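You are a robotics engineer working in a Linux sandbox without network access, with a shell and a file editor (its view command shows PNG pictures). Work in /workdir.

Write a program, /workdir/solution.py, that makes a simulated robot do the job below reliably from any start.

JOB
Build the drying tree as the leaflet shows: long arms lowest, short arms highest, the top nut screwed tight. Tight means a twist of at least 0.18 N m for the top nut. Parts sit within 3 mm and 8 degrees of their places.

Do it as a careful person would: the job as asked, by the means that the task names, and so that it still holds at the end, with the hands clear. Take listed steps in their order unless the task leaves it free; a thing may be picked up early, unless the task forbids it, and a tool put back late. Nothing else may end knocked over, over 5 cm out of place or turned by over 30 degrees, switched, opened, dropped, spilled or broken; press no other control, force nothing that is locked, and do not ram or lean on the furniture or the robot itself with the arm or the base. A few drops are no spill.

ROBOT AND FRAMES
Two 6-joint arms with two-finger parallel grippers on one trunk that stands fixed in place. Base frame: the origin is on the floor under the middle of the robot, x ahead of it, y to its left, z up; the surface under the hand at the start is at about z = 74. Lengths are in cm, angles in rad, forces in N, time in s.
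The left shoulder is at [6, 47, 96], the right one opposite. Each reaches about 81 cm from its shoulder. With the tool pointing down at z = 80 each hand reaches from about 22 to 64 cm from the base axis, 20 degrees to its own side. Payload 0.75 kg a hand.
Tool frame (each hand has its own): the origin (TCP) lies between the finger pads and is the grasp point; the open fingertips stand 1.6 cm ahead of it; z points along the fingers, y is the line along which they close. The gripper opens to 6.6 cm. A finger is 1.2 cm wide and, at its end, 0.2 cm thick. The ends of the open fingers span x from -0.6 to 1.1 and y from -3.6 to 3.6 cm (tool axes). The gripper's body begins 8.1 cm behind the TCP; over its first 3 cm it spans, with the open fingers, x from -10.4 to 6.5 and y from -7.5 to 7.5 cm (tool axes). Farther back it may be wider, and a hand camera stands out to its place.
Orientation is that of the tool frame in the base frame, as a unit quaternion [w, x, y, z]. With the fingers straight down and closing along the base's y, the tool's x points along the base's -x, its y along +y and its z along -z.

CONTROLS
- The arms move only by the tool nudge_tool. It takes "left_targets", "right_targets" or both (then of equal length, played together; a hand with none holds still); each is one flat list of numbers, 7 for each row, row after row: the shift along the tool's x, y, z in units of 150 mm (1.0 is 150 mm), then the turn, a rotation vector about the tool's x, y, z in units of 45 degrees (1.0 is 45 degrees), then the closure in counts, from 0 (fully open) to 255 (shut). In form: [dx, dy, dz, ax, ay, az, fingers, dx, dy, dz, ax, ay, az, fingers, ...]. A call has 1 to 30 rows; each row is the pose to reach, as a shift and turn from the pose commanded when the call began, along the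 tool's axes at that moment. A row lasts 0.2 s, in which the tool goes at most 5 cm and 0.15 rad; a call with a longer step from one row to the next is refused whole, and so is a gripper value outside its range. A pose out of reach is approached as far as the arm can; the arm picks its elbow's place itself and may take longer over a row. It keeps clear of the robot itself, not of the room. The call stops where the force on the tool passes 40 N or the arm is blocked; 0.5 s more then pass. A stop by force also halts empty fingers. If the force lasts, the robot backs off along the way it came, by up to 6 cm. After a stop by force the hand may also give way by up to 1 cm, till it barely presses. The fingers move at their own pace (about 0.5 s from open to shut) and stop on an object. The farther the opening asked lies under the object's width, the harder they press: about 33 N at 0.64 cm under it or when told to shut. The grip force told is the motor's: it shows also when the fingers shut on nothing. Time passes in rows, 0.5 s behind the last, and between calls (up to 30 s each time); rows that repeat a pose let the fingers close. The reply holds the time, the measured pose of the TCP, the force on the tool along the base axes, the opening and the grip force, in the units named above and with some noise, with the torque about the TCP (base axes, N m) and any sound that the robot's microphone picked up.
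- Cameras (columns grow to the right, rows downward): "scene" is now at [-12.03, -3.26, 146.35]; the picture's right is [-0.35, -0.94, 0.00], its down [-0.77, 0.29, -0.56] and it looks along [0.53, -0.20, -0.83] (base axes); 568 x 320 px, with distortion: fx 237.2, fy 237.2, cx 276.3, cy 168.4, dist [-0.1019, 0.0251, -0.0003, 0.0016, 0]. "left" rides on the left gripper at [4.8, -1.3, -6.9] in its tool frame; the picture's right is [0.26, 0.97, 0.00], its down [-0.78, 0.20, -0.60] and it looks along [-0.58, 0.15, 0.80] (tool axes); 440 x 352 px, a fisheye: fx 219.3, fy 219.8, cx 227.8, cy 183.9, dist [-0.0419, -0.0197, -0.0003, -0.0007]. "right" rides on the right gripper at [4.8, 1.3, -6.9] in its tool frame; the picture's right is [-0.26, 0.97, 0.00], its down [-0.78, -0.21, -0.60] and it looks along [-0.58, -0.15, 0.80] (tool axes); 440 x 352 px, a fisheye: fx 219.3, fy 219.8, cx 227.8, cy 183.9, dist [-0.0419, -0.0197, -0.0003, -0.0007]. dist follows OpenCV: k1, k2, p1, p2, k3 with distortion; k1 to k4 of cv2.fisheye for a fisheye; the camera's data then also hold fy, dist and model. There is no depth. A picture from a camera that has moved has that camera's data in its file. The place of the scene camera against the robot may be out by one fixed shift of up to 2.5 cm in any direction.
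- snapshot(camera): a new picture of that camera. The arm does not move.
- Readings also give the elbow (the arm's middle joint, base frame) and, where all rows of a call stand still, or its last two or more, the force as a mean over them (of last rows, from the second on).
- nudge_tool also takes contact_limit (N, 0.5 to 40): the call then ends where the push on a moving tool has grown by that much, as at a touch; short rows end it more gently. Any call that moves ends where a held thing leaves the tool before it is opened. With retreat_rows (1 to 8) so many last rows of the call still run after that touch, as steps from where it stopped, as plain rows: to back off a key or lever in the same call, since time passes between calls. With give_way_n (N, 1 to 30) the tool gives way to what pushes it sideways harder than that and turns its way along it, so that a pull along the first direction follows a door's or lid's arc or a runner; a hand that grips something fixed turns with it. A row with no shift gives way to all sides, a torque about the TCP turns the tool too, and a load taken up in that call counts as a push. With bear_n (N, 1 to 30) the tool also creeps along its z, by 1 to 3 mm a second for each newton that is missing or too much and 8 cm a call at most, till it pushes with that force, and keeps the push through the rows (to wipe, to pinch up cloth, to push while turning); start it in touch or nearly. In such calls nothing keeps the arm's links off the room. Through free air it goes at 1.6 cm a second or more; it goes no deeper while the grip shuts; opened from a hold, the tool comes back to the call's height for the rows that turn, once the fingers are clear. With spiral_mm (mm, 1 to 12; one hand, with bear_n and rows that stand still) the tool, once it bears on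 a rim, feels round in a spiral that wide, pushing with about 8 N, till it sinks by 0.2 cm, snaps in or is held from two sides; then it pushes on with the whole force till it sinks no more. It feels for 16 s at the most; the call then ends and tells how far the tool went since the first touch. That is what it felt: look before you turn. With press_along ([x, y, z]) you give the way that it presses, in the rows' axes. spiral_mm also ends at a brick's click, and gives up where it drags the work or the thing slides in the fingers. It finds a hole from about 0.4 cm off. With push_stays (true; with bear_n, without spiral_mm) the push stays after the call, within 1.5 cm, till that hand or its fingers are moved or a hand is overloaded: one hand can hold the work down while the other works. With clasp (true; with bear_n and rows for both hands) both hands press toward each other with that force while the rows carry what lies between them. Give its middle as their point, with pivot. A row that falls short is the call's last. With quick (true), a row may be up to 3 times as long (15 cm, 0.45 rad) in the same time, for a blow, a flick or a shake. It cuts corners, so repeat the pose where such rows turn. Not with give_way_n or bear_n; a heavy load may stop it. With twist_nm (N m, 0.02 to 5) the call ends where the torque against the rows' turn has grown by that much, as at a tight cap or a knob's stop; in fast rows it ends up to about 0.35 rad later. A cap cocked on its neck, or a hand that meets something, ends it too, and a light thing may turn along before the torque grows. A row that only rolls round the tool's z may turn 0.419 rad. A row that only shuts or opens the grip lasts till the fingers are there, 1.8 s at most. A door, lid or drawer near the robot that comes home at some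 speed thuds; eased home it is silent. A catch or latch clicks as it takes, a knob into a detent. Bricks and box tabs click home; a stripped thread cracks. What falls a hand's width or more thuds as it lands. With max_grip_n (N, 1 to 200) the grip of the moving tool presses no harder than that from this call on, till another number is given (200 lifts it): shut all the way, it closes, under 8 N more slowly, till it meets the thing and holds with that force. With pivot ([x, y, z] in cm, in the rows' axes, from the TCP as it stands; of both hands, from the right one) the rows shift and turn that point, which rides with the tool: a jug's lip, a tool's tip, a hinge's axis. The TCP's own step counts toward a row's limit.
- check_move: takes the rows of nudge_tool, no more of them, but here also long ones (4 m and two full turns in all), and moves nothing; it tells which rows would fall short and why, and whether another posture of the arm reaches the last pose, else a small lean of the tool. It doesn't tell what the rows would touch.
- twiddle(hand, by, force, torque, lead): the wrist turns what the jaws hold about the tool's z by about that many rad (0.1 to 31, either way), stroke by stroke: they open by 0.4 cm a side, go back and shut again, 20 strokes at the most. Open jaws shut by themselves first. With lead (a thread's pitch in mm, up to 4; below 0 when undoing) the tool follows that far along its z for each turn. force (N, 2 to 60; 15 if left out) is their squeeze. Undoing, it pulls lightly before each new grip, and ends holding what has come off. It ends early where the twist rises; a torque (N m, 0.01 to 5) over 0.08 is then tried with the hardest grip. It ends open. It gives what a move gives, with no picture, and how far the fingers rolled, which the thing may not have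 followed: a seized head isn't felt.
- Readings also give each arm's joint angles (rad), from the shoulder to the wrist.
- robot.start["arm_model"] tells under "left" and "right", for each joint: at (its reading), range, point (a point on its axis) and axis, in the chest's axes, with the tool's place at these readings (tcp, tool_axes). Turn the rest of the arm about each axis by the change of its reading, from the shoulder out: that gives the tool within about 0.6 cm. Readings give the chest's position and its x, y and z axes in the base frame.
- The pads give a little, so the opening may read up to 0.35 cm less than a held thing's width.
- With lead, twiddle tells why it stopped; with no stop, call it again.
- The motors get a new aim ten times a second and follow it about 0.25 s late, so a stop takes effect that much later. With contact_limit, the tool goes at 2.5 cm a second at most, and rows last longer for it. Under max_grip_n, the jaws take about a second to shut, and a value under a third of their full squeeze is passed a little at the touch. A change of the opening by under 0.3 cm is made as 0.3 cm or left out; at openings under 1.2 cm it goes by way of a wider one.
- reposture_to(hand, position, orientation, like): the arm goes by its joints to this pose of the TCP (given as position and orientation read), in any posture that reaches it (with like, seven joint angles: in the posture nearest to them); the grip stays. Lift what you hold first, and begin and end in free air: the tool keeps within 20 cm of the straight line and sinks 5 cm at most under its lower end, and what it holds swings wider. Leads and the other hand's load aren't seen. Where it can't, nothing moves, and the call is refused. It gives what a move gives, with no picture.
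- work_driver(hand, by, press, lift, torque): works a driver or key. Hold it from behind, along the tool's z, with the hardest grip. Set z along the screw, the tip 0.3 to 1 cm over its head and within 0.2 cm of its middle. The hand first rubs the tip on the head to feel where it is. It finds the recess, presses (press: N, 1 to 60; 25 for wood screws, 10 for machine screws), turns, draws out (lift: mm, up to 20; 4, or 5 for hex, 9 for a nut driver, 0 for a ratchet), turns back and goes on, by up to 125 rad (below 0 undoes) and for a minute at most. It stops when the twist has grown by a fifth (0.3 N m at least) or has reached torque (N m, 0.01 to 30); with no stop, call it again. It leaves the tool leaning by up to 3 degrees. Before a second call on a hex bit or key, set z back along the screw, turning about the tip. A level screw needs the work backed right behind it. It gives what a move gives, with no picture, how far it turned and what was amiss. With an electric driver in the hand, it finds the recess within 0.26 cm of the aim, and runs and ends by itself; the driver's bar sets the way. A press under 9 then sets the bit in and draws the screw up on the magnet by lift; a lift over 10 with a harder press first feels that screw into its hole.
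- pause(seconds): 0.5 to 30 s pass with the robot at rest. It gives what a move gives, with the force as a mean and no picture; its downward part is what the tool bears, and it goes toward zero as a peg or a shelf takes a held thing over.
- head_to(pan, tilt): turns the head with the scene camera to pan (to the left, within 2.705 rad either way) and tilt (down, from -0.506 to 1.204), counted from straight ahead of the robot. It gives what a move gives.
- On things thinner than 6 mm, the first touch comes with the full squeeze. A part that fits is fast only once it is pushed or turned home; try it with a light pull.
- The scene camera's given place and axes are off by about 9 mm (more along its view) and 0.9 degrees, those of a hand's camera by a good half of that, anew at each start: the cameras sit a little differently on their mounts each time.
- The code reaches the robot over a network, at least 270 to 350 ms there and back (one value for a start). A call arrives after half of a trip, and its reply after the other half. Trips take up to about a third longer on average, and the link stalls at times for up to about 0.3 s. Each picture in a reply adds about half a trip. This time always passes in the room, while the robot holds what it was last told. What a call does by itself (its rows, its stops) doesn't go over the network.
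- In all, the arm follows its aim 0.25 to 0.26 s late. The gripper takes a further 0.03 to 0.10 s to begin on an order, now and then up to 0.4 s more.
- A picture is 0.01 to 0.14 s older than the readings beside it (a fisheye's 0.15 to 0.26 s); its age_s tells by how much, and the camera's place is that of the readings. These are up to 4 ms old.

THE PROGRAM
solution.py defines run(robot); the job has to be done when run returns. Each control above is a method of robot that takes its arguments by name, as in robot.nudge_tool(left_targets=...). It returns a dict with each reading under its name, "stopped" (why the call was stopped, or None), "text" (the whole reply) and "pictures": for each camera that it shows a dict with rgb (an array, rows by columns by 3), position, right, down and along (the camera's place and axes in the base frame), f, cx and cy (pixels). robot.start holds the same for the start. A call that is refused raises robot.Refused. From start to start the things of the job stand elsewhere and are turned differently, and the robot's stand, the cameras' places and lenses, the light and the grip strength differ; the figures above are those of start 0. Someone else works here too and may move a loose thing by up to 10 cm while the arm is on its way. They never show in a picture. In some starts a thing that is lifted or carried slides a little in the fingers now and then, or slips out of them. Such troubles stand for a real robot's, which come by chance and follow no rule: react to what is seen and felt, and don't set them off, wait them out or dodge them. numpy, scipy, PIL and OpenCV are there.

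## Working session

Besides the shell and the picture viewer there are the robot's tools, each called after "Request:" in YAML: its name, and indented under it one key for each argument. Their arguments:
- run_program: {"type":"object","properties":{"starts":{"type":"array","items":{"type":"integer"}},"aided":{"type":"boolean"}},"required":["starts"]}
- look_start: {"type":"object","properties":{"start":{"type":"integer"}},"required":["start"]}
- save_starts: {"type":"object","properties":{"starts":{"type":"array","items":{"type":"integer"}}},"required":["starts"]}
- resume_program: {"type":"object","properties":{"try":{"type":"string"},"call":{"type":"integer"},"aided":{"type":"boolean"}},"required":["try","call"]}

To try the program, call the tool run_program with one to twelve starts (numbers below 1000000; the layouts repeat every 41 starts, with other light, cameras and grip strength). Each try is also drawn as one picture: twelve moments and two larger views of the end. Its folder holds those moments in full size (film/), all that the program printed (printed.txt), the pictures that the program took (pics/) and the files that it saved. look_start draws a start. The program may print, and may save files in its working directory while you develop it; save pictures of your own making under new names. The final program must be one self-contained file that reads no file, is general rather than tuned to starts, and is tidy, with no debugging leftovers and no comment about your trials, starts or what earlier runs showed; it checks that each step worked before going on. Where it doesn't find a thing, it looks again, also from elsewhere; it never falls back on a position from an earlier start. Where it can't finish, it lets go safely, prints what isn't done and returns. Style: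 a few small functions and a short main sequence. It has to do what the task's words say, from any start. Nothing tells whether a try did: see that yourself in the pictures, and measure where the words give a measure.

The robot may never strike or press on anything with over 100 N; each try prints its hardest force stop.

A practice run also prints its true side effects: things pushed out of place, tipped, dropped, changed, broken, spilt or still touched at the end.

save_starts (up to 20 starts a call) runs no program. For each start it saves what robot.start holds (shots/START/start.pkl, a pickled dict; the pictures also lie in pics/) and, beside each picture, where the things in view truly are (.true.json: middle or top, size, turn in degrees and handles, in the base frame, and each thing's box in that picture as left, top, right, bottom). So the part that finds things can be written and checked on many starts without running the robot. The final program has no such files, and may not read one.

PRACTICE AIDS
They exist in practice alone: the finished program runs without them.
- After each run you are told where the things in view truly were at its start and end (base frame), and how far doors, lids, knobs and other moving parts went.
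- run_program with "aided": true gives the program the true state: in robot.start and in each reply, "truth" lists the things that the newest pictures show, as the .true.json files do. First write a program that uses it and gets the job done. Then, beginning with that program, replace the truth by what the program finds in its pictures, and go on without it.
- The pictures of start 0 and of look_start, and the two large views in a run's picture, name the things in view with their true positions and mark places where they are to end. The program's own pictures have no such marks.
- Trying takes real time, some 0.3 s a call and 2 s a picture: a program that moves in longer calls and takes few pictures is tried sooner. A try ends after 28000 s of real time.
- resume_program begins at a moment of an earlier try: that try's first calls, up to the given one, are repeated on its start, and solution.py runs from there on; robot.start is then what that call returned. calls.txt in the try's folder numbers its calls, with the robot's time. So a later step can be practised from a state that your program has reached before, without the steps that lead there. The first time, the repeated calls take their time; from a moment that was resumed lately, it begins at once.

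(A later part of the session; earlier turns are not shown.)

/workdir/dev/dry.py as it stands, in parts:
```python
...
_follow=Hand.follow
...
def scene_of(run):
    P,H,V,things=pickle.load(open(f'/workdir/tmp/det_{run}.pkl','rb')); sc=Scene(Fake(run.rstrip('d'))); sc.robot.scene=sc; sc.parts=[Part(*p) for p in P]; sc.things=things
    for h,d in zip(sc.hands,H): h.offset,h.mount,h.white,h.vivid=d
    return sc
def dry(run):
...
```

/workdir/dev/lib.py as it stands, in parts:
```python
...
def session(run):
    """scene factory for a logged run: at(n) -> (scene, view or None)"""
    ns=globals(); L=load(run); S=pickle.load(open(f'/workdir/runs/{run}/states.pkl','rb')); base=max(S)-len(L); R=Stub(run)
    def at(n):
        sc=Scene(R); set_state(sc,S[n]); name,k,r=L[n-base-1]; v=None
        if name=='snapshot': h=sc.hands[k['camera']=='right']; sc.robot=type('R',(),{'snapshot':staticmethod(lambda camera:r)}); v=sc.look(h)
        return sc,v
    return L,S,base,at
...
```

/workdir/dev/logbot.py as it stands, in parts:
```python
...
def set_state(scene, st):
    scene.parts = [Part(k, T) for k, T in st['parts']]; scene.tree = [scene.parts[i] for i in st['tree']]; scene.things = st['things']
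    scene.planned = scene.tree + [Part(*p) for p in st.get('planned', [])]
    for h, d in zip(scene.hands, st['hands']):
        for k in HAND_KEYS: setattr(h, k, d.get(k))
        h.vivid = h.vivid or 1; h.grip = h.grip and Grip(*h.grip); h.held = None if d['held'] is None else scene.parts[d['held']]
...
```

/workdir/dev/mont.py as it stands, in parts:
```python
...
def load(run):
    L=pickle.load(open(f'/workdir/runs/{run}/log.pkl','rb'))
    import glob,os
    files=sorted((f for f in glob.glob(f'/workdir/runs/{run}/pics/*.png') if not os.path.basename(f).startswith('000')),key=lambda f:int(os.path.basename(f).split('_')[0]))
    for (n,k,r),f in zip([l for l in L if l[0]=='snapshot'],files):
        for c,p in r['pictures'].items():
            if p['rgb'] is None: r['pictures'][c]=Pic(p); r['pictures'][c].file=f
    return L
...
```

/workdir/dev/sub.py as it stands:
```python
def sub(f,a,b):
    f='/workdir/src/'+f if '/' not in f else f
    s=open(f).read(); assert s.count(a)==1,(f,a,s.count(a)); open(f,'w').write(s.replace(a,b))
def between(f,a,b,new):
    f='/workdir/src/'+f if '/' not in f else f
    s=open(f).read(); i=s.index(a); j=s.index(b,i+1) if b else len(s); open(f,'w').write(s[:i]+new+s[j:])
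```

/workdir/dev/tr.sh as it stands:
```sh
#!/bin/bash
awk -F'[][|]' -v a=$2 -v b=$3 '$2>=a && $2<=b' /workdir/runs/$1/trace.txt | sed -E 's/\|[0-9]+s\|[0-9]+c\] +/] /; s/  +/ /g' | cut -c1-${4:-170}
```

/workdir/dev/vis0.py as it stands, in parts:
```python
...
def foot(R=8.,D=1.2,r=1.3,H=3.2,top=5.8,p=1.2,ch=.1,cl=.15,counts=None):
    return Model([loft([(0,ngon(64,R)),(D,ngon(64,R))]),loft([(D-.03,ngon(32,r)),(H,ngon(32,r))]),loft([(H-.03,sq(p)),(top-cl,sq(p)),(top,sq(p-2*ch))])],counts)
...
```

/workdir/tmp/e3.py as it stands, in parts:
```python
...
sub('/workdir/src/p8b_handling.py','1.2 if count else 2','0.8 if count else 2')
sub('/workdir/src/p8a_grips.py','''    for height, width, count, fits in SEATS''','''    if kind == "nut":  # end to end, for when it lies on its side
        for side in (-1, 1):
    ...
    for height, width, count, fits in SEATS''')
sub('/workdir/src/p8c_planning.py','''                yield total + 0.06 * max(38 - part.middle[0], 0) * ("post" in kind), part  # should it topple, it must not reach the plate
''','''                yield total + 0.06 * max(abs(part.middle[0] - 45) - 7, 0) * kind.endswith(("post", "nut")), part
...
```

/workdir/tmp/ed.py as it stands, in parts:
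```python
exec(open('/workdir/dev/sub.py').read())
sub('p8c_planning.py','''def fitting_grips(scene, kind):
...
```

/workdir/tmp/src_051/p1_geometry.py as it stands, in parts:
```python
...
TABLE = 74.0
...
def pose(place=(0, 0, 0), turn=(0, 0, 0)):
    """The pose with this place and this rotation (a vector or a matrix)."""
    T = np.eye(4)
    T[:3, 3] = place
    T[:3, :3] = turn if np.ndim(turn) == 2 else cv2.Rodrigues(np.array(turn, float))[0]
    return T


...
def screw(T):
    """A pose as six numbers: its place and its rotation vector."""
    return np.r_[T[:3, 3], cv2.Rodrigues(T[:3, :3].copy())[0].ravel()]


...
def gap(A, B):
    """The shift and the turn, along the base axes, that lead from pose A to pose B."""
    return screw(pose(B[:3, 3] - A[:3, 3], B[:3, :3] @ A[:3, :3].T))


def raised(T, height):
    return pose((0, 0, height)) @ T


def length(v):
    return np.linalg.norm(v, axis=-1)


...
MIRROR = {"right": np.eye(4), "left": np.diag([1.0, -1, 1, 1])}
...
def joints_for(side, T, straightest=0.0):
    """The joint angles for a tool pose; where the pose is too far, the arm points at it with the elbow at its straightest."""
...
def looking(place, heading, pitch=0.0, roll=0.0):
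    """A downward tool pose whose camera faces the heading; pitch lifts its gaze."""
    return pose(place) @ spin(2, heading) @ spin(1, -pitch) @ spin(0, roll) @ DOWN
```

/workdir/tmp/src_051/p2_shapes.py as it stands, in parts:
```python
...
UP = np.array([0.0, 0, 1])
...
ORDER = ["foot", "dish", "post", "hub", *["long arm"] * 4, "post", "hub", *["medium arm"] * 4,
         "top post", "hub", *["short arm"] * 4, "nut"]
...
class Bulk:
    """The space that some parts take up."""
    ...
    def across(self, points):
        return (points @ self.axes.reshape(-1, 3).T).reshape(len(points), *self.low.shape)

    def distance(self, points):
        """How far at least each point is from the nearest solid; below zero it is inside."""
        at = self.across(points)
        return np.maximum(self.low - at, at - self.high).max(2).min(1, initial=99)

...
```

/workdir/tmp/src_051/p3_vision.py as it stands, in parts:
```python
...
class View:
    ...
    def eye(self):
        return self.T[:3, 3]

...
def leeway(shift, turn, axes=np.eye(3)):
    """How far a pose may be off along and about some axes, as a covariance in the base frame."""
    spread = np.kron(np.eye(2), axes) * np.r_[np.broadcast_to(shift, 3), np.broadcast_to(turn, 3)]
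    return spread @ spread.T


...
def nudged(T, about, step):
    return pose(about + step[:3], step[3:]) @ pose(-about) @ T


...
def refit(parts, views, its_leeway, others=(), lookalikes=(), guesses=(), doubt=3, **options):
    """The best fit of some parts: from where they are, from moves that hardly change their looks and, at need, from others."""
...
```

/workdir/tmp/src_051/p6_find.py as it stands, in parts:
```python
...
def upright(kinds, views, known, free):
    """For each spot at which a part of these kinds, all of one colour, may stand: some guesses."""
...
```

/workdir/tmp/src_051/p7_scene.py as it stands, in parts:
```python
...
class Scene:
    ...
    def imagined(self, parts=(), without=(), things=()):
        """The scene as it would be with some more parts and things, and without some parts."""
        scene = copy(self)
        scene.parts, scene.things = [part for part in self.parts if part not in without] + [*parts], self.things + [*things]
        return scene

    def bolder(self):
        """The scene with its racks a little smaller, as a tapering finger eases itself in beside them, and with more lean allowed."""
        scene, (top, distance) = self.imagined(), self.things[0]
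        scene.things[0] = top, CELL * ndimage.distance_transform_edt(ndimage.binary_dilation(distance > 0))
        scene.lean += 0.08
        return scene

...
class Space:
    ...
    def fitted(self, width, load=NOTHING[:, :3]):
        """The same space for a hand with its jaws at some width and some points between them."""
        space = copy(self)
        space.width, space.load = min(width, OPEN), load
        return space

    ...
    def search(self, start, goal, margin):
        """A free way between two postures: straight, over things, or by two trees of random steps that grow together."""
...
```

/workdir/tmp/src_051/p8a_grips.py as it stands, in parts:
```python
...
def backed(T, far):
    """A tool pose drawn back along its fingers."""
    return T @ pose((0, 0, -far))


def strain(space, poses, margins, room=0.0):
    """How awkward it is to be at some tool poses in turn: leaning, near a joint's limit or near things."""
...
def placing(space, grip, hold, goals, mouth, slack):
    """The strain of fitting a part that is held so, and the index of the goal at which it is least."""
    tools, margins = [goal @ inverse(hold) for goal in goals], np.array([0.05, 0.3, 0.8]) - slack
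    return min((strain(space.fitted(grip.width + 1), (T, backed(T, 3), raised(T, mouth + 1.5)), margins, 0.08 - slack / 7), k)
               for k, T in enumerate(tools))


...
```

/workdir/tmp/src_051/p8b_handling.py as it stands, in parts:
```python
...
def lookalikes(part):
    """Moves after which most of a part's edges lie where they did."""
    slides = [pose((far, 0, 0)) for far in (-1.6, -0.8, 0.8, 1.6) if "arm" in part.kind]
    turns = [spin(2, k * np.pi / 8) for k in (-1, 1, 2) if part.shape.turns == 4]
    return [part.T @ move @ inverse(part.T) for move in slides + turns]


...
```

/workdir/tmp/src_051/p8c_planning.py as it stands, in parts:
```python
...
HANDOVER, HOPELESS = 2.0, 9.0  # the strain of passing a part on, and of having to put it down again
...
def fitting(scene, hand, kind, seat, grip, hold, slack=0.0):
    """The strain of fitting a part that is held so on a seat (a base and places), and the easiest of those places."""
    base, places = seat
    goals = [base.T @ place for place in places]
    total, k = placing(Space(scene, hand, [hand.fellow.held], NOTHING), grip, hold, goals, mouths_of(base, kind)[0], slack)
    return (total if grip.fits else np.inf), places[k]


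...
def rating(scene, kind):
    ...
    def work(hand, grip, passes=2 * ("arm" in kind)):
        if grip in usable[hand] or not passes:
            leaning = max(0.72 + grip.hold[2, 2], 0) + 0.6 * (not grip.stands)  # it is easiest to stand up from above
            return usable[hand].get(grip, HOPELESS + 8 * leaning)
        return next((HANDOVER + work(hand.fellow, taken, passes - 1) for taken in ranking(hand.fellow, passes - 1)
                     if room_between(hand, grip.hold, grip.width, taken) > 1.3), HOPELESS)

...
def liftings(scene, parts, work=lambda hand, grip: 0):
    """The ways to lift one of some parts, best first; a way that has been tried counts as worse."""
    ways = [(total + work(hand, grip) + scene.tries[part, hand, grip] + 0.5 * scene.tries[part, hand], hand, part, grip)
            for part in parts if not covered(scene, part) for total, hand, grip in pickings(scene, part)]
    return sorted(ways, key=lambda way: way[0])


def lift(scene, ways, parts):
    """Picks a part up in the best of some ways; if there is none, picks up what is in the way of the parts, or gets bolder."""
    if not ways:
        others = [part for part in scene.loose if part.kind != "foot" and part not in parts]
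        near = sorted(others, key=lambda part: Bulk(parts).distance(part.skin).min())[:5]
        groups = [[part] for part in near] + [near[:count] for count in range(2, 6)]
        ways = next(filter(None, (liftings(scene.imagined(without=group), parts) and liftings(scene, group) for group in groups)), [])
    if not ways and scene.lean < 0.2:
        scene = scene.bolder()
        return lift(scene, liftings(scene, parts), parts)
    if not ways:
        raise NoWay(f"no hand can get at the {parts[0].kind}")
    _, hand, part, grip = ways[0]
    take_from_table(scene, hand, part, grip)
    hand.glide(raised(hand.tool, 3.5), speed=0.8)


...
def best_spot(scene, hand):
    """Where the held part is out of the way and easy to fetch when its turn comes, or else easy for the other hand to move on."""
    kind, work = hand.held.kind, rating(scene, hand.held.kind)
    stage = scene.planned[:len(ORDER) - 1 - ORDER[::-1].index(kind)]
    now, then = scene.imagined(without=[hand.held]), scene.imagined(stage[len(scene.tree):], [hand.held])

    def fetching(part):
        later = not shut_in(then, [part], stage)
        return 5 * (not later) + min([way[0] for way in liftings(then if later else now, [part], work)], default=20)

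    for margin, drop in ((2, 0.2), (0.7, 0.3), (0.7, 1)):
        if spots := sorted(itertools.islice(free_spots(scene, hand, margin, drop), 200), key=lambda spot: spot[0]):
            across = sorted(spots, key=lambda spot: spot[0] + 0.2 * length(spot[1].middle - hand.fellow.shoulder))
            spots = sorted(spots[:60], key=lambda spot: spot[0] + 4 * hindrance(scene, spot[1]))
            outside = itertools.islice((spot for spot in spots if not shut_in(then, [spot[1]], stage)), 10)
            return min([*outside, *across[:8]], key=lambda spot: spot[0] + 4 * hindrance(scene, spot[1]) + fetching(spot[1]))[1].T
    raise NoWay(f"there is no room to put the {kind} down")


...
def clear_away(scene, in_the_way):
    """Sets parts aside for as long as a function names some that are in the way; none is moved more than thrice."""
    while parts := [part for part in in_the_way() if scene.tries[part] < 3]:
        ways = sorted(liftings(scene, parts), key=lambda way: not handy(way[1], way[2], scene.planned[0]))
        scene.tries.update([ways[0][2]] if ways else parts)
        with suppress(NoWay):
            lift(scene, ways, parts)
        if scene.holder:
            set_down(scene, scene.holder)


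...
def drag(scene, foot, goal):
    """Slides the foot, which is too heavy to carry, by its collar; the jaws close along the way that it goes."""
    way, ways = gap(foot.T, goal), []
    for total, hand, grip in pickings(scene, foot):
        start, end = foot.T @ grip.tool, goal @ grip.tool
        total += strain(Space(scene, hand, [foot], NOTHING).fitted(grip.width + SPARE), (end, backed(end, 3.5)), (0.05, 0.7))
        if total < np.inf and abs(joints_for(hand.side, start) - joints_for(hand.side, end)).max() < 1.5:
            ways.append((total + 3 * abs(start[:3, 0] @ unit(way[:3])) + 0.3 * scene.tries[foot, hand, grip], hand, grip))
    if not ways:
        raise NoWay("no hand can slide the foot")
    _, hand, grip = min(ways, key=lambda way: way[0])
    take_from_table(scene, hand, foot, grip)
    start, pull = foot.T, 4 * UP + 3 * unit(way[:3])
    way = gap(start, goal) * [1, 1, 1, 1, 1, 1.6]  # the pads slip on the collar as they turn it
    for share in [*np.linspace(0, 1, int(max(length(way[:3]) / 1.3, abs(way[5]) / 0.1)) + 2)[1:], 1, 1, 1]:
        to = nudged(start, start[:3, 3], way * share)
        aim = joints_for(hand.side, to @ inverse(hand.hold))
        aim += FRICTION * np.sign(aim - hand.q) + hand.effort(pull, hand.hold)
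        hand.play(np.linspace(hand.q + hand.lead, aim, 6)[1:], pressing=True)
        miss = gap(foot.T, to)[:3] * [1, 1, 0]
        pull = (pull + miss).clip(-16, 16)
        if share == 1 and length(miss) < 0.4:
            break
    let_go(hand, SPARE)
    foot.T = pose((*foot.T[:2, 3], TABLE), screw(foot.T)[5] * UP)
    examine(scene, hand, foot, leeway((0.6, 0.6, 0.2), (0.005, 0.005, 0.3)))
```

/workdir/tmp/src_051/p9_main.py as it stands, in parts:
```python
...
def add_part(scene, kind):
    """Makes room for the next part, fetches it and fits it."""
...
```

```bash
cd /workdir && python3 - <<'EOF'
exec(open('dev/sub.py').read())
between('p8c_planning.py','def lift(scene, ways, parts):','    if not ways and scene.lean','''def blockers(scene, parts):
    """The fewest of the nearest loose parts without which one of some parts could be lifted."""
    others = [part for part in scene.loose if part.kind != "foot" and part not in parts]
    group = sorted(others, key=lambda part: Bulk(parts).distance(part.skin).min())[:5]
    for part in group[::-1]:
        fewer = [other for other in group if other is not part]
        group = fewer if liftings(scene.imagined(without=fewer), parts) else group
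    return group if liftings(scene.imagined(without=group), parts) else []


def lift(scene, ways, parts):
    """Picks a part up in the best of some ways; if there is none, picks up what is in the way of the parts, or gets bolder."""
    group = parts
    for _ in range(3):
        ways = ways or liftings(scene, group := blockers(scene, group))
''')
sub('p8c_planning.py','''            return usable[hand].get(grip, HOPELESS + 8 * leaning)''','''            relay = 0 if usable[hand] else 1 + abs(grip.hold[0, 2] + 0.55)  # a tool that leans outward reaches far across
            return usable[hand].get(grip, HOPELESS + 8 * leaning + 3 * relay)''')
sub('p8c_planning.py','return 5 * (not later) +','return 15 * (not later) +')
sub('p8c_planning.py','''            outside = itertools.islice((spot for spot in spots if''','''            outside = itertools.islice((spot for spot in spots + across[:40] if''')
sub('p8c_planning.py','none is moved more than thrice.','none is moved more than five times.')
sub('p8c_planning.py','scene.tries[part] < 3','scene.tries[part] < 5')
sub('p8c_planning.py','''    goals = [base.T @ place for place in places]
''','''    goals = [plumb(base.T @ place) if kind == "nut" else base.T @ place for place in places]
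''')
sub('p8c_planning.py','''    foot.T = pose((*foot.T[:2, 3], TABLE), screw(foot.T)[5] * UP)''','''    foot.T = raised(plumb(foot.T), TABLE - foot.T[2, 3])''')
sub('p1_geometry.py','''def length(v):''','''def plumb(T):
    """A nearly upright pose, set upright."""
    return pose(T[:3, 3], (0, 0, np.arctan2(T[1, 0], T[0, 0])))


def length(v):''')
sub('p8a_grips.py','''    return min((strain(space.fitted(grip.width + 1), (T, backed(T, 3), raised(T, mouth + 1.5)), margins, 0.08 - slack / 7), k)
               for k, T in enumerate(tools))''','''    ways = [(T, backed(T, 3 - 4 * slack), raised(T, mouth + 1.5 - 2 * slack)) for T in tools]
    return min((strain(space.fitted(grip.width + 1), way, margins, 0.08 - slack / 7), k) for k, way in enumerate(ways))''')
EOF
cat > dev/fgo.py <<'EOF'
"""fgo.py SEED: goes on without noise from a failed fuzz state"""
import sys; SEED=int(sys.argv[1]); sys.argv=sys.argv[:1]
exec(open('/workdir/dev/dry.py').read())
RUNS={int(r[9:])%41:r for r in sorted(os.listdir('/workdir/runs')) if r[:3] in('038','040','046','048','049')}
RUN='fgo'; sc=scene_of(RUNS[SEED%41]); reads=[h.read for h in sc.hands]; set_state(sc,pickle.load(open(f'/workdir/tmp/fuzz/{SEED}.pkl','rb')))
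for h,r in zip(sc.hands,reads): h.read=r; h.lead=np.zeros(6); h.held=None; _follow(h,[joints_for(h.side,MIRROR[h.side]@looking((32,-60,100),-0.4)@MIRROR[h.side])])
add_part(sc,ORDER[len(sc.tree)]); print('DONE')
EOF
export OMP_NUM_THREADS=1 OPENBLAS_NUM_THREADS=1; (python3 dev/fgo.py 98 2>&1 | tail -20 | cut -c1-150) & (python3 dev/fgo.py 73 2>&1 | tail -30 | cut -c1-150); wait
```

```text
[2|9s|0c] 14 medium arm
[2|9s|7c]   take medium arm@30,24,77(up -1.0) left tilt 1 w1.2 - at [ 8.5 -0.   0.4]
[24|56s|10c]   take medium arm@44,10,97(up 0.6) right tilt 40 w1.2 fit at [0.5 0.  0.8]
[44|97s|11c]   handover True
[56|120s|11c]   lined up right tilt 9 room 0.56
DONE
[3|11s|0c] 21 nut
[3|11s|1c]   take nut@47,-14,79 right tilt 34 w3.3 - at [-0.   0.   2.5]
[27|55s|18c]   put nut@45,-9,76
[27|55s|19c]   take nut@45,-9,76 right tilt 34 w3.3 - at [ 0.  -0.   2.5]
[50|93s|36c]   put nut@47,-8,76
[50|93s|37c]   take nut@47,-8,76 right tilt 34 w3.3 - at [0.  0.  2.5]
[74|137s|55c]   put nut@40,-6,76
[74|137s|56c]   take nut@40,-6,76 right tilt 34 w3.3 - at [0.  0.  2.5]
[102|195s|74c]   put nut@43,-14,76
[102|195s|74c]   take nut@43,-14,76 right tilt 23 w3.3 - at [0.  0.  2.6]
[126|236s|92c]   put nut@45,-13,76
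Traceback (most recent call last):
  File "/workdir/dev/fgo.py", line 7, in <module>
    add_part(sc,ORDER[len(sc.tree)]); print('DONE')
    ~~~~~~~~^^^^^^^^^^^^^^^^^^^^^^^^
  File "<string>", line 13, in wrapper
  File "/workdir/src/p9_main.py", line 28, in add_part
    hand = fetch(scene, kind)
  File "/workdir/src/p8c_planning.py", line 227, in fetch
    raise Trouble(f"the {kind} cannot be taken so that it can be fitted")
Trouble: the nut cannot be taken so that it can be fitted
```

```bash
cd /workdir && dev/tr.sh 051_start531 895 1095 200 | cut -c1-200; dev/tr.sh 051_start532 238 345 150; dev/tr.sh 051_start532 608 670 150
```

```text
[896] height left 0.26 share 0.73 views 1
[900] height left 0.03 share 0.80 views 3
[900] 15 top post
[900] take top post@70,-28,79 right tilt 34 w1.2 fit at [-0. 0. 9.]
[906] near top post [ 0.22 0.25 -0.04] [ 0.7 -0.2 2.5] share 0.65/1
[910] near top post [0.04 0.02 0.24] [ 0.1 -0.7 -0.3] share 0.71/3
[913] near top post [0. 0. 0.04] [ 0.1 -0.2 -0.4] share 0.69/4
[916] taken pad off [ 0.01 -0. 0.05] turn [ 0. -2.1 -0. ] w 1.12
[923] hold share 0.68/1 pad [0.04 0.01 0.11] turn [0.1 0.6 0.1] w 1.12
[927] hold share 0.61/3 pad [-0.01 -0. 0.03] turn [ 0. -0. 0.1] w 1.12
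[928] lined up right tilt 35 room 0.59
[928] base moved [-0.23 0.25 0.2 ] [ 0.8 -0. -0.3] tilt [-0.3 -0.4] share 0.67/3
[961] thread False pecks 14 14,-6,-18 >-94,-16,-26 14,-5,-17 25,-6,-15 4,4,-17 18,-22,-17 25,18,-14 -1,-12,-16 31,-30,-16 12,11,-14 4,-24,-17 33,12,-18 -12,8,-19 29,-30,-19 27,19,-16
[966] hold share 0.57/1 pad [-0.07 -0.03 -0.07] turn [-0.1 0.4 -0.1] w 1.12
[970] hold share 0.54/3 pad [-0.01 -0. 0.05] turn [ 0. -0.1 0. ] w 1.12
[971] lined up right tilt 35 room 0.58
[971] base moved [0. 0.08 0.01] [ 0. -0.1 0.4] tilt [-0.4 -0.4] share 0.71/3
[1007] thread False pecks 14 19,3,-18 >-73,-5,-24 22,-18,-19 38,-17,-17 19,-2,-20 36,-39,-20 45,-4,-16 18,-22,-20 61,-29,-18 22,15,-18 10,-34,-22 50,-1,-19 11,-12,-23 42,-44,-19 40,12,-19
[1008] TROUBLE Lost: the top post does not go onto the post <build add_part>
[1009] hold share 0.56/1 pad [-0. 0. -0.04] turn [ 0. -0.7 0. ] w 1.12
[1014] hold share 0.54/1 pad [-0.01 0. 0.04] turn [ 0. -0.4 -0. ] w 1.12
[1020] put top post@52,-18,79
[1039] tree moved [ 0.17 0.19 -0.09] [ 0.2 -0.6 -0.4] share 0.66/5
[1039] looked again, missing {}
[1039] 15 top post
[1039] take top post@52,-18,79 right tilt 0 w1.2 fit at [0. 0. 9.]
[1042] near top post [ 0.08 0.27 -0.05] [ 0.7 -0.5 0.2] share 0.71/1
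[1046] near top post [0.06 0.03 0.04] [ 0.1 -0.1 0.1] share 0.68/3
[1049] near top post [-0.01 -0.02 0. ] [ 0. -0. -0.] share 0.67/4
[1052] taken pad off [ 0.06 -0. -0.16] turn [0. 0.4 0. ] w 1.12
[1059] hold share 0.50/1 pad [ 0.14 -0.02 -0.01] turn [-0.1 0.9 0. ] w 1.12
[1063] hold share 0.54/3 pad [-0. -0.01 0. ] turn [-0.1 -0.7 -0. ] w 1.12
[1064] lined up right tilt 1 room 0.30
[1064] base moved [-0.07 -0.36 -0.06] [-0.5 -0.3 0.6] tilt [-0.4 0.1] share 0.74/3
[1067] thread True pecks 1 -14,5,-108 >-12,-13,-133
[1068] slid [-0.09 -0.05 0.07] [0.8 0.3 0.3] F [5.23 8.55 3.15]
[1072] height left -0.05 share 0.63 views 1
[1072] 16 hub
[1075] take hub@63,6,75 left tilt 34 w5.9 - at [-0.6 0.6 1.2]
[1078] near hub [ 0.06 -0.15 0.1 ] [ 0.3 0.8 -0.4] share 0.85/1
[1082] near hub [-0.12 0.16 0.1 ] [0.3 0.3 0.2] share 0.84/3
[1085] near hub [ 0.01 -0.02 -0.01] [-0.1 0. -0. ] share 0.82/4
[1089] taken pad off [ 0.04 -0.04 -0.05] turn [-0. 2.2 0. ] w 5.8
[1091] hold share 0.76/1 pad [-0.1 0.09 0.02] turn [-0.1 -0.2 0.2] w 5.8
[1094] hold share 0.80/1 pad [ 0. -0.01 0. ] turn [ 0.1 -0. 0. ] w 5.8
[238] slid [0.05 0.15 0.05] [ 0.1 0.1 -0.2] F [-1. -0.5 7.5]
[242] height left 0.03 share 0.79 views 1
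[242] 4 hub
[242] take hub@63,-5,75 right tilt 54 w5.9 - at [-0.9 0. 1.3]
[247] TROUBLE Lost: the hub is not where it was seen <build add_part fetch lift take_from_table take examine find_near>
[278] looked again, missing {}
[278] 4 hub
[278] take hub@64,-5,75 right tilt 56 w5.9 - at [-0. 0. 1.2]
[282] near hub [-0.13 -0.39 0.12] [ 1.4 7.7 24.1] share 0.45/1
[287] TROUBLE Lost: the hub is not where it was seen <build add_part fetch lift take_from_table take examine find_near>
[318] tree moved [ 0.12 -0.12 -0.15] [-0.3 -0.3 -1.7] share 0.74/5
[318] looked again, missing {}
[318] 4 hub
[318] take hub@63,-5,75 right tilt 54 w5.9 - at [-0.9 0. 1.3]
[322] near hub [ 0.49 -0.3 0.34] [ 0. 2.1 -0.4] share 0.46/1
[326] near hub [-0.26 -0. 0.14] [-0.1 -1.6 -0.2] share 0.61/3
[329] near hub [ 0.07 -0.02 -0.01] [-0.2 -0.3 0.1] share 0.63/4
[332] taken pad off [ 0.02 0. -0.03] turn [0. 5.2 0. ] w 5.78
[334] hold share 0.35/1 pad [ 0. 0. -0.] turn [0. 0. 0.] w 5.78
[341] hold share 0.48/1 pad [-0.12 0.02 -0.06] turn [-0. -0.5 -0. ] w 5.78
[608] slid [ 0.27 -0.06 0.11] [-0.5 -0.2 -0.7] F [-2.5 -4.3 15.4]
[612] height left 0.02 share 0.79 views 1
[612] 9 post
[612] take post@61,-15,80 right tilt 23 w1.2 fit at [0. 0. 9.5]
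[617] TROUBLE Lost: the post is not where it was seen <build add_part fetch lift take_from_table take examine find_near>
[650] looked again, missing {}
[650] 9 post
[650] take post@61,-15,80 right tilt 23 w1.2 fit at [-0. 0. 9.5]
[653] near post [ 0.08 -0.23 0.02] [-0.7 -0.1 -0.7] share 0.61/1
[657] near post [-0.13 0.09 0.12] [ 0.6 -0.1 1.9] share 0.68/3
[660] near post [0. 0.01 0.06] [-0.1 -0.1 -0.8] share 0.65/4
[663] taken pad off [ 0.16 0. -0.07] turn [0. 1.2 0. ] w 1.09
[668] hold share 0.70/1 pad [-0.16 0.01 -0.06] turn [-0.1 -0.1 0.1] w 1.09
```

```bash
cd /workdir && BOX=90,60,370,300 S=2 C=3 python3 dev/see.py 051_start532:246-247 051_start532:281-287 051_start532:322-322 051_start532:616-617; cat src/p3_vision.py
```

```text
# ------------------------------------------------------------------ pictures

FINGER_OUTLINE = np.array([[2.2, 3.5, -5.4], [1.517, 1.638, -1.65], [0.91, 0, 1.745],
                           [-0.091, -0.048, 1.582], [-2.033, 0.502, -3.65], [-3.2, 0.85, -7]])


def camera_pose(picture):
    u, _, v = np.linalg.svd(np.c_[picture["right"], picture["down"], picture["along"]])
    return pose(picture["position"], u @ v)


def pick_out(image, pixels):
    pixels = np.asarray(pixels, np.float32)
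    flat = np.r_[pixels.reshape(-1, 2), np.zeros((-pixels[..., 0].size % 1024 + 1024, 2), np.float32)].reshape(-1, 1024, 2)
    values = cv2.remap(image, flat, None, cv2.INTER_LINEAR).reshape(-1, *image.shape[2:])
    return values[:pixels[..., 0].size].reshape(pixels.shape[:-1] + image.shape[2:])


def ramp(value, start, end):
    return np.clip((value - start) / (end - start), 0, 1)


class View:
    """One picture of a hand's fisheye camera, with the pose that it was taken from."""

    def __init__(self, picture, hand, balls=()):
        self.hand, self.width, self.balls, self.jaw = hand, hand.width, balls, None
        self.read = joints_for(hand.side, camera_pose(picture) @ inverse(hand.stated_mount))
        self.rgb = cv2.GaussianBlur(picture["rgb"].astype(np.float32), (0, 0), 0.6)
        self.focus, self.centre = np.array([picture["f"], picture["fy"]]), np.array([picture["cx"], picture["cy"]])
        self.bend = np.array(picture["dist"], float)
        self.place()

    def place(self):
        self.T = tool_at(self.hand.side, self.read + self.hand.offset) @ self.hand.mount

    @property
    def eye(self):
        return self.T[:3, 3]

    def project(self, points, T=None):
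        x, y, z = np.moveaxis(carry(inverse(self.T if T is None else T), points), -1, 0)
        off = np.hypot(x, y) + 1e-9
        angle = np.minimum(np.arctan2(off, z), 1.5)
        scale = angle * np.polyval(np.r_[self.bend[::-1], 1], angle * angle) / off
        return np.stack([x * scale, y * scale], -1) * self.focus + self.centre

    def onto(self, pixels, height):
        """Where the rays through some pixels meet a level plane."""
        flat = cv2.fisheye.undistortPoints(((pixels - self.centre) / self.focus)[None], np.eye(3), self.bend)[0]
        rays = layer(1, flat) @ self.T[:3, :3].T
        return self.eye + rays * ((height - self.eye[2]) / np.minimum(rays[:, 2], -1e-3))[:, None]

    def fingers(self, steps=12):
        """The outlines of the two fingers in the tool's frame."""
        outline = np.vstack([np.linspace(a, b, steps) for a, b in zip(FINGER_OUTLINE, FINGER_OUTLINE[1:])])
        return [(outline + [0, self.width / 2, 0]) * [1, sign, 1] for sign in (1, -1)]

    @cached_property
    def clear(self):
        """1 where the picture shows the room, 0 where it shows the robot or nothing."""
        return self.past_fingers((1, -1))

    def past_fingers(self, sides):
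        rows, columns = np.indices(self.rgb.shape[:2])
        clear = np.uint8(np.hypot(columns - self.centre[0], rows - self.centre[1]) < 0.97 * self.focus[0])
        for sign in sides:
            outline = np.r_[self.fingers()[sign < 0], np.linspace([-3.2, 6 * sign, -8], [2.2, 9 * sign, -6], 8)]
            cv2.fillPoly(clear, [np.int32(self.project(outline, self.hand.mount).round())], 0)
        for *middle, radius in self.balls:
            size = self.focus[0] * (radius + 0.25) / max(length(middle - self.eye), radius)
            cv2.circle(clear, np.int32(self.project(middle)), int(size), 0, -1)
        return cv2.erode(clear, np.ones((5, 5)), borderValue=0).astype(np.float32)

    def sees(self, points):
        """Which points neither the robot nor a mask hides; a finger hides nothing on the camera's side of its pad."""
        pixels = self.project(points)
        between = abs(points[:, 1]) < self.width / 2 + 0.15
        return (pick_out(self.clear, pixels) > 0.99) | (self.jaw is not None and between & (pick_out(self.jaw, pixels) > 0.99))

    def without(self, parts):
        """The same picture with some parts masked out."""
        view = copy(self)
        view.clear = self.clear.copy()
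        for part in parts:
            piece = part.shape.solid * 100 + (part.shape.points[:, 0] // 3 if "arm" in part.kind else 0)
            for k in np.unique(piece):
                outline = cv2.convexHull(np.int32(self.project(carry(part.T, part.shape.points[piece == k])).round()))
                cv2.drawContours(view.clear, [outline], 0, 0, -1)
                cv2.drawContours(view.clear, [outline], 0, 0, 5)
        return view

    def riding(self):
        """The same picture, placed in the tool's frame; in the shade of the fingers, a part may have any colour."""
        view = self.without([])
        view.T, view.jaw = self.hand.mount, self.past_fingers([sign for sign in (1, -1) if sign * self.hand.mount[1, 3] > self.width / 2])
        view.colours = {name: np.maximum(share, self.colours["shade"]) for name, share in self.colours.items()}
        return view

    @cached_property
    def colours(self):
        """How well each pixel fits each colour, judged against the colour of the table."""
        red, green, blue = np.moveaxis(np.log((self.rgb + 8) / (self.hand.white + 8)), -1, 0)
        warm, leafy, light = (red - blue) / self.hand.vivid, (green - (red + blue) / 2) / self.hand.vivid, (red + green + blue) / 3
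        maps = {"green": ramp(leafy - 0.12 * warm.clip(0), 0.08, 0.18),
                "wood": ramp(warm, 0.24, 0.42) * ramp(light, -1.6, -1.2) * ramp(leafy + 0.02 * ramp(light, -0.3, 0), 0, 0.04),
                "rack": ramp(warm, 0.16, 0.3) * ramp(light, -0.5, -0.8) * ramp(leafy, 0.02, -0.01)}
        grey = 1 - np.maximum.reduce(list(maps.values()))
        maps.update(dark=grey * ramp(light, -0.3, -0.5), pale=grey * ramp(light, -0.9, -0.6), black=grey * ramp(light, -1.0, -1.2))
        maps["metal"] = np.maximum(maps["pale"], 0.8 * (1 - maps["wood"]) * (1 - maps["black"]))  # it mirrors what is near
        maps["shade"] = 0.8 * ramp(light, -0.9, -1.2)
        maps["foreign"] = np.maximum(ramp(warm, 0.05, 0.12), ramp(light, -0.35, -0.55)) * (1 - maps["green"])
        maps["mesh"] = ramp(cv2.GaussianBlur(abs(light - cv2.GaussianBlur(light, (0, 0), 2)).clip(0, 0.06), (0, 0), 3), 0.012, 0.025)
        return {name: np.uint8(255 * share) for name, share in maps.items()}

    def shows(self, colour, pixels):
        return pick_out(self.colours[colour], pixels) / 255


# ------------------------------------------------------------------ fitting parts to pictures

def outline_of(part, view, others=()):
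    """The edge samples that the camera sees: place, outward normal, direction, whether it is a silhouette, and weight."""
    shape, eye = part.shape, carry(inverse(part.T), view.eye)
    sight = eye - shape.points
    front, next_front = (sight * shape.face).sum(1) > 0, (sight * shape.next_face).sum(1) > 0
    seen = np.flatnonzero(np.where(shape.rounded, front != next_front, front | next_front))
    normal = unit(np.cross(sight[seen], shape.along[seen]))
    corner, silhouette = (shape.face + shape.next_face)[seen], (front != next_front)[seen]
    normal *= np.sign((normal * corner).sum(1))[:, None]
    points, turn = carry(part.T, shape.points[seen]), part.T[:3, :3].T
    hidden = Bulk([part]).hides(points, view.eye, -0.02)
    hidden[np.arange(len(seen)), shape.solid[seen]] = False
    keep = ~hidden.any(1) & view.sees(points)
    keep[keep] = ~Bulk([other for other in others if other is not part]).hides(points[keep], view.eye, 0.05).any(1)
    points += shape.eased[seen] * (np.where(silhouette[:, None], normal, unit(corner)) - corner) @ turn
    return points[keep], normal[keep] @ turn, shape.along[seen][keep] @ turn, silhouette[keep], shape.weight[seen][keep]


def edges_near(part, view, others, reach):
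    """Looks for the part's edges within so many pixels: samples, normals, misses (cm), pixels per cm, trust and more."""
    points, normal, along, silhouette, weight = outline_of(part, view, others)
    pixels = view.project(points)
    outward = (view.project(points + 0.01 * normal) - pixels) / 0.01
    steps = np.arange(-reach - 2, reach + 2.1, 0.5)
    line = pixels[:, None] + steps[:, None] * unit(outward)[:, None]
    onward = (view.project(points + 0.01 * along) - pixels) / 0.01
    profile = sum(pick_out(view.rgb, line + k * unit(onward)[:, None]) for k in (-1, 0, 1)) / 3
    slope = length(profile[:, 2:] - profile[:, :-2])
    before, peak, after = slope[:, 2:-4], slope[:, 3:-3], slope[:, 4:-2]
    own = view.shows("pale" if part.kind == "foot" else part.shape.colour, line)
    if part.kind == "foot":
        own = np.where((carry(inverse(part.T), points)[:, 2] > 1.1)[:, None], own, view.shows("dark", line))
    inside, outside = own[:, 1:-7], own[:, 7:-1] * silhouette[:, None]
    score = (np.sqrt(peak) * (peak >= before) * (peak >= after) * np.exp(-0.7 * (steps[4:-4] / reach) ** 2)
             * (0.1 + inside) * (1 - 0.5 * outside))
    best = np.arange(len(points)), score.argmax(1)
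    found = steps[4:-4][best[1]] + 0.25 * (before - after)[best] / np.minimum((before - 2 * peak + after)[best], -1e-6)
    trust = ramp(peak[best], 3, 14) * inside[best] * (score[best] > 0)
    return points, normal, found / length(outward), length(outward), trust, silhouette, weight * ramp(length(onward), 0, 16)


def leeway(shift, turn, axes=np.eye(3)):
    """How far a pose may be off along and about some axes, as a covariance in the base frame."""
    spread = np.kron(np.eye(2), axes) * np.r_[np.broadcast_to(shift, 3), np.broadcast_to(turn, 3)]
    return spread @ spread.T


def tied(parts, about, together, play=1.0):
    """The leeway of some parts that move about a point nearly as one."""
    levers = np.vstack([np.eye(6) - np.kron([[0, 1], [0, 0]], np.cross(np.eye(3), part.middle - about)) for part in parts])
    return levers @ together @ levers.T + block_diag(*[leeway(0.03 * play, 0.015 * play)] * len(parts))


def nudged(T, about, step):
    return pose(about + step[:3], step[3:]) @ pose(-about) @ T


def fit(parts, views, part_leeway, view_leeway, others=(), reaches=(6, 4, 2.5, 1.5, 1.5)):
    """Moves parts and views within their leeway till the edges agree; gives how the views were moved.

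    A part may look a third of a pixel fatter or slimmer than it is, which must not be taken for its distance.
    """
    prior = np.linalg.inv(block_diag(*part_leeway, *(view_leeway or [leeway(1e-4, 1e-5)] * len(views))))
    moved = np.zeros(len(prior))
    for reach in reaches:
        terms = []
        for (i, part), (j, view) in itertools.product(enumerate(parts), enumerate(views, len(parts))):
            points, normal, miss, scale, trust, silhouette, weight = edges_near(part, view, others, reach)
            rows = np.c_[normal, np.cross(points - part.middle, normal), -normal, -np.cross(points - view.eye, normal)]
            terms.append((np.r_[6 * i:6 * i + 6, 6 * j:6 * j + 6], rows * scale[:, None], miss * scale, trust * weight, silhouette))
        step = np.zeros(len(prior))
        for softness in (reach, reach / 2, reach / 3, reach / 4):
            matrix, pull = prior.copy(), -prior @ moved
            for index, rows, miss, trust, silhouette in terms:
                weight = trust / (1 + ((miss - rows @ step[index]) / softness) ** 2)
                weighted = rows.T * weight - np.outer(rows.T @ (weight * silhouette), weight * silhouette) / (weight @ silhouette + 9)
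                matrix[np.ix_(index, index)] += weighted @ rows
                pull[index] += weighted @ miss
            step = np.linalg.solve(matrix, pull)
        moved += step
        for thing, about, its_step in zip([*parts, *views], [p.middle for p in parts] + [v.eye for v in views],
                                          step.reshape(-1, 6)):
            thing.T = nudged(thing.T, about, its_step)
    return moved[6 * len(parts):]


def support(part, views, others=()):
    """How many of the part's edge samples the pictures bear out, how many they should show, and the weighed balance of the two."""
    total = np.zeros(3)
    for view in views:
        _, _, miss, scale, trust, _, weight = edges_near(part, view, others, 2)
        off = abs(miss * scale)
        total += trust @ ramp(off, 1.4, 0.7), len(trust), weight @ (trust * ramp(off, 1.9, 0.9) - 0.35)
    return total


VIEW_LEEWAY = leeway(0.15, 0.005)  # what the joints' offsets leave unexplained of a camera's pose
CLOSE_LEEWAY = leeway(0.02, 0.002)  # the same between pictures that are taken a few cm apart


class Trial:
    """Some parts as they are fitted from guessed poses, and how well the pictures then bear them out."""

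    def __init__(self, parts, poses, views, its_leeway, others, reach, view_leeway=CLOSE_LEEWAY):
        self.parts, taken_from = [Part(part.kind, T) for part, T in zip(parts, poses)], [view.T for view in views]
        others = [other for other in others if other not in parts] + self.parts
        fit(self.parts, views, [its_leeway], [view_leeway] * len(views), others, [r for r in (12, 9, 6, 4, 2.5, 1.5, 1.5) if r <= reach])
        good, seen, merits = np.transpose([support(part, views, others) for part in self.parts])
        self.merit, self.share, self.shares = merits.sum() / len(views), good.sum() / max(seen.sum(), 40), good / seen.clip(40)
        good, seen, _ = support(self.parts[0], views[-1:], others)
        self.still_there = good > 0.28 * seen - 5
        for view, T in zip(views, taken_from):
            view.T = T


def refit(parts, views, its_leeway, others=(), lookalikes=(), guesses=(), doubt=3, **options):
    """The best fit of some parts: from where they are, from moves that hardly change their looks and, at need, from others."""
    def tried(move, reach, its_doubt):
        trial = Trial(parts, [move @ part.T for part in parts], views, its_leeway, others, reach, **options)
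        trial.merit -= its_doubt
        return trial

    trials = [tried(np.eye(4), 4, 0), tried(np.eye(4), 12, 1), *(tried(move, 9, doubt) for move in lookalikes)]
    share = max(trial.share for trial in trials)
    if share < 0.65:
        trials += [trial for move in guesses if (trial := tried(move, 9, 2 * doubt)).share > share + 0.12]
    return max(trials, key=lambda trial: trial.merit)
```

View /workdir/tmp/a.png

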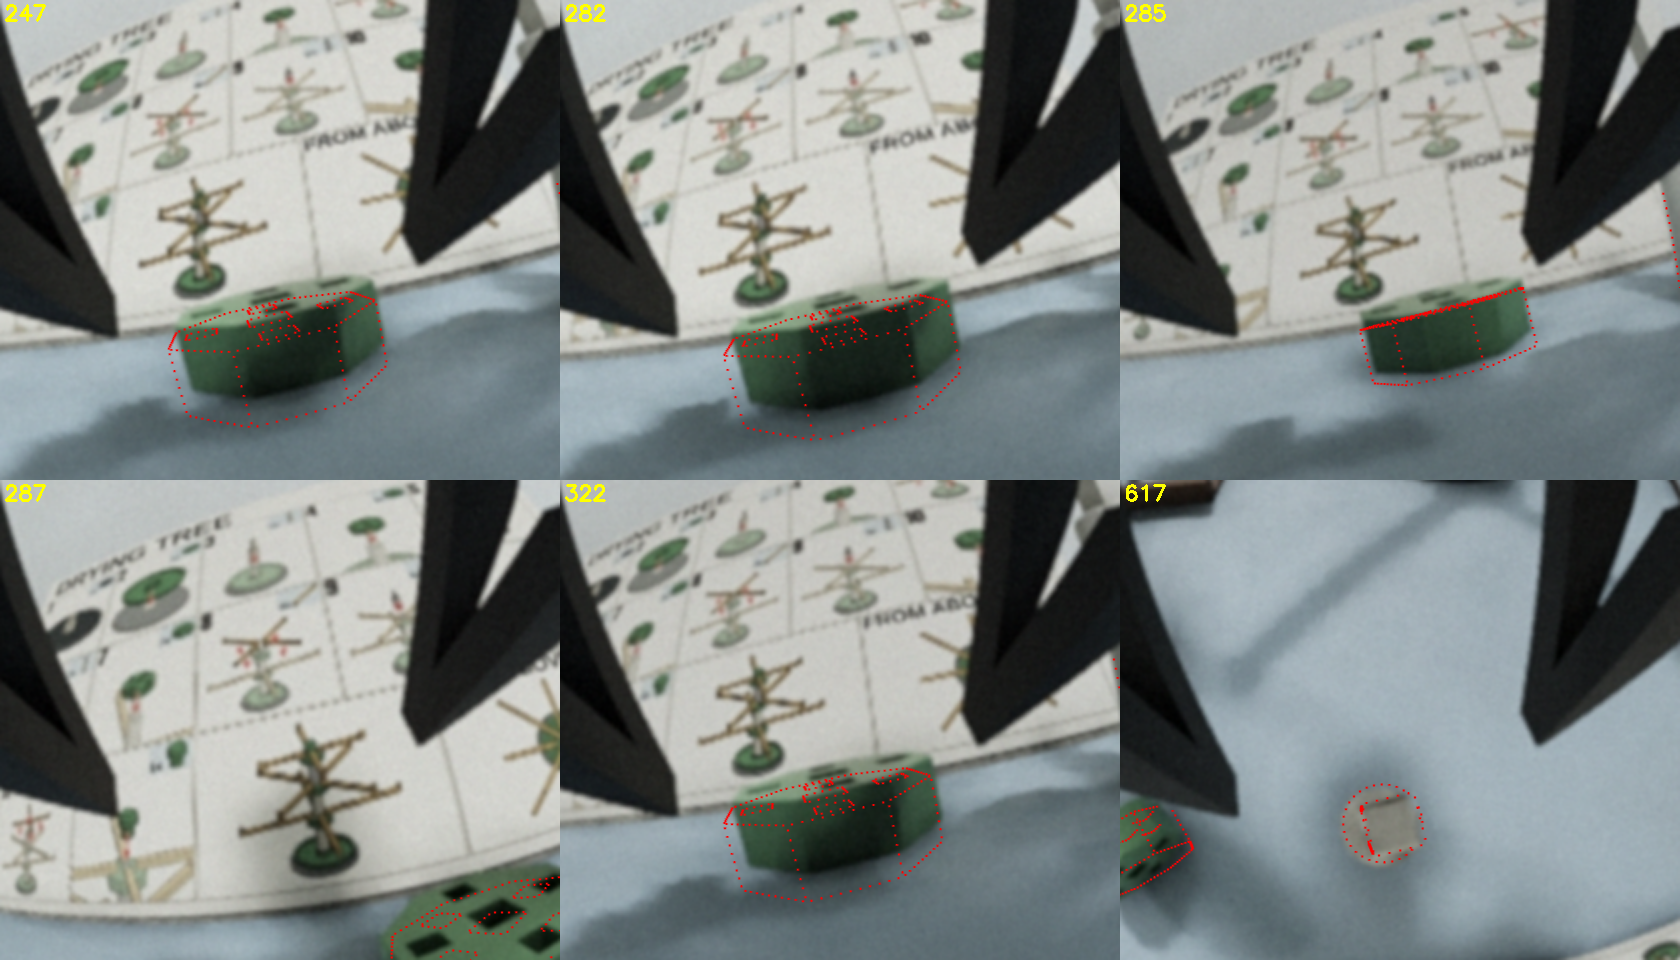

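```bash
cd /workdir && cat > tmp/n2.py <<'EOF'
exec(open('/workdir/dev/lib.py').read())
import re,os
for f in sorted(glob.glob('runs/0[345]*/trace.txt')):
    run=f[5:-10]
    if int(run[:3])<37: continue
    T=open(f).read().split('\n')
    for i,l in enumerate(T):
        if 'TROUBLE' in l and 'not where' in l and 'examine' in l and 'near' not in T[i-1].split(']')[1][:12]:
            n=int(l[1:].split('|')[0]); m=re.search(r'take (.*)@(\S+?),(\S+?),(\d+)',T[i-1])
            L,S,base,at=session(run); sc,v=at(n); p=min((p for p in sc.parts if p.kind==m[1]),key=lambda p:length(p.middle-[float(x) for x in m.groups()[1:]]))
            lw=leeway((0.8, 0.8, 0.25), 0.15 if p.fallen == 1 else (0.02, 0.02, 0.1))
            g=[nudged(np.eye(4), p.middle, step) for step in sc.chance.multivariate_normal(np.zeros(6), lw, 24)]
            b=refit([p],[v],lw,sc.parts,lookalikes(p),g)
            nxt=next((x for x in T[i:] if 'take '+m[1] in x),'')
            print(run,n,m[0],'share',round(b.share,2),b.still_there,'->',nxt.split('take')[-1][:28],flush=True)
L,S,base,at=session('051_start532'); sc,v=at(282); V=[v,at(285)[1],at(287)[1]]; p=min(sc.parts,key=lambda p:length(p.middle-[63,-5,75])); lw=leeway((0.8, 0.8, 0.25),(0.02, 0.02, 0.1))
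g=[nudged(np.eye(4), p.middle, step) for step in sc.chance.multivariate_normal(np.zeros(6), lw, 24)]
b=refit([p],V,lw,sc.parts,lookalikes(p),g); print(b.share,b.still_there,gap(p.T,b.parts[0].T))
EOF
python3 tmp/n2.py; cat runs/0{46,48,49,51}_*/trace.txt | grep "near " | grep "/1$" | grep -v nut | awk '{print substr($NF,1,3)}' | sort | uniq -c;  cat runs/0{46,48,49,51}_*/trace.txt | grep "near " | grep "/3$" | awk '{print substr($NF,1,3)}' | sort | uniq -c
```

```text
037_start19 119 take foot@50,-12,77 share 0.04 False ->  foot@49,-4,77 right tilt 23
037_start21 218 take dish@58,9,75 share 0.01 False ->  dish@51,3,75 left tilt 22 w
037_start37 635 take hub@58,-40,75 share 0.0 False ->  hub@51,-36,75 right tilt 0 
038_start33 313 take hub@59,-46,75 share 0.04 False ->  hub@60,-40,75 right tilt 0 
038_start34 93 take long arm@30,17,75 share 0.0 False ->  long arm@28,9,75(up -0.0) l
040_start125 1148 take top post@56,-43,79 share 0.39 True ->  top post@56,-43,79 right ti
040_start64 191 take dish@58,2,75 share 0.03 False ->  dish@52,-1,75 right tilt 22
040_start66 1170 take nut@59,-56,76 share 0.32 True ->  nut@59,-56,76 right tilt 0 
047_start13 187 take foot@37,3,77 share 0.02 False ->  foot@34,10,77 left tilt 0 w
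047_start14 94 take long arm@26,2,75 share 0.23 False -> 
047_start26 119 take medium arm@34,15,75 share 0.0 False ->  medium arm@39,17,75(up -0.0
047_start3 119 take hub@28,-9,75 share 0.0 False ->  hub@37,-13,75 right tilt 0 
048_start421 213 take dish@55,26,75 share 0.04 False ->  dish@56,19,75 left tilt 11 
049_start492 1122 take nut@53,-20,76 share 0.0 False ->  nut@55,-12,76 right tilt 22
049_start498 223 take hub@45,-34,75 share 0.01 False ->  hub@56,-38,75 right tilt 0 
049_start504 121 take foot@41,7,77 share 0.05 False ->  foot@35,6,77 left tilt 0 w2
049_start520 190 take dish@57,38,75 share 0.03 False ->  dish@63,35,75 left tilt 11 
049_start522 254 take dish@64,22,75 share 0.03 False ->  dish@60,14,75 left tilt 22 
050_start12 146 take short arm@49,-43,75 share 0.0 False -> 
050_start3 200 take long arm@36,11,75 share 0.75 True -> 
050_start8 145 take short arm@46,-53,75 share 0.0 False -> 
051_start532 247 take hub@63,-5,75 share 0.42 True ->  hub@64,-5,75 right tilt 56 
051_start532 617 take post@61,-15,80 share 0.41 True ->  post@61,-15,80 right tilt 2
051_start537 793 take medium arm@46,-33,75 share 0.0 False ->  medium arm@43,-19,75(up 0.0
051_start545 694 take hub@56,2,75 share 0.08 False ->  hub@60,-29,75 right tilt 22
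0.472427306379831 True [ 0.19 -0.25  0.5  -0.    0.01 -0.02]
     15 0.4
     33 0.5
    119 0.6
    452 0.7
    545 0.8
    130 0.9
      4 0.4
     22 0.5
     99 0.6
    501 0.7
    697 0.8
     37 0.9
```

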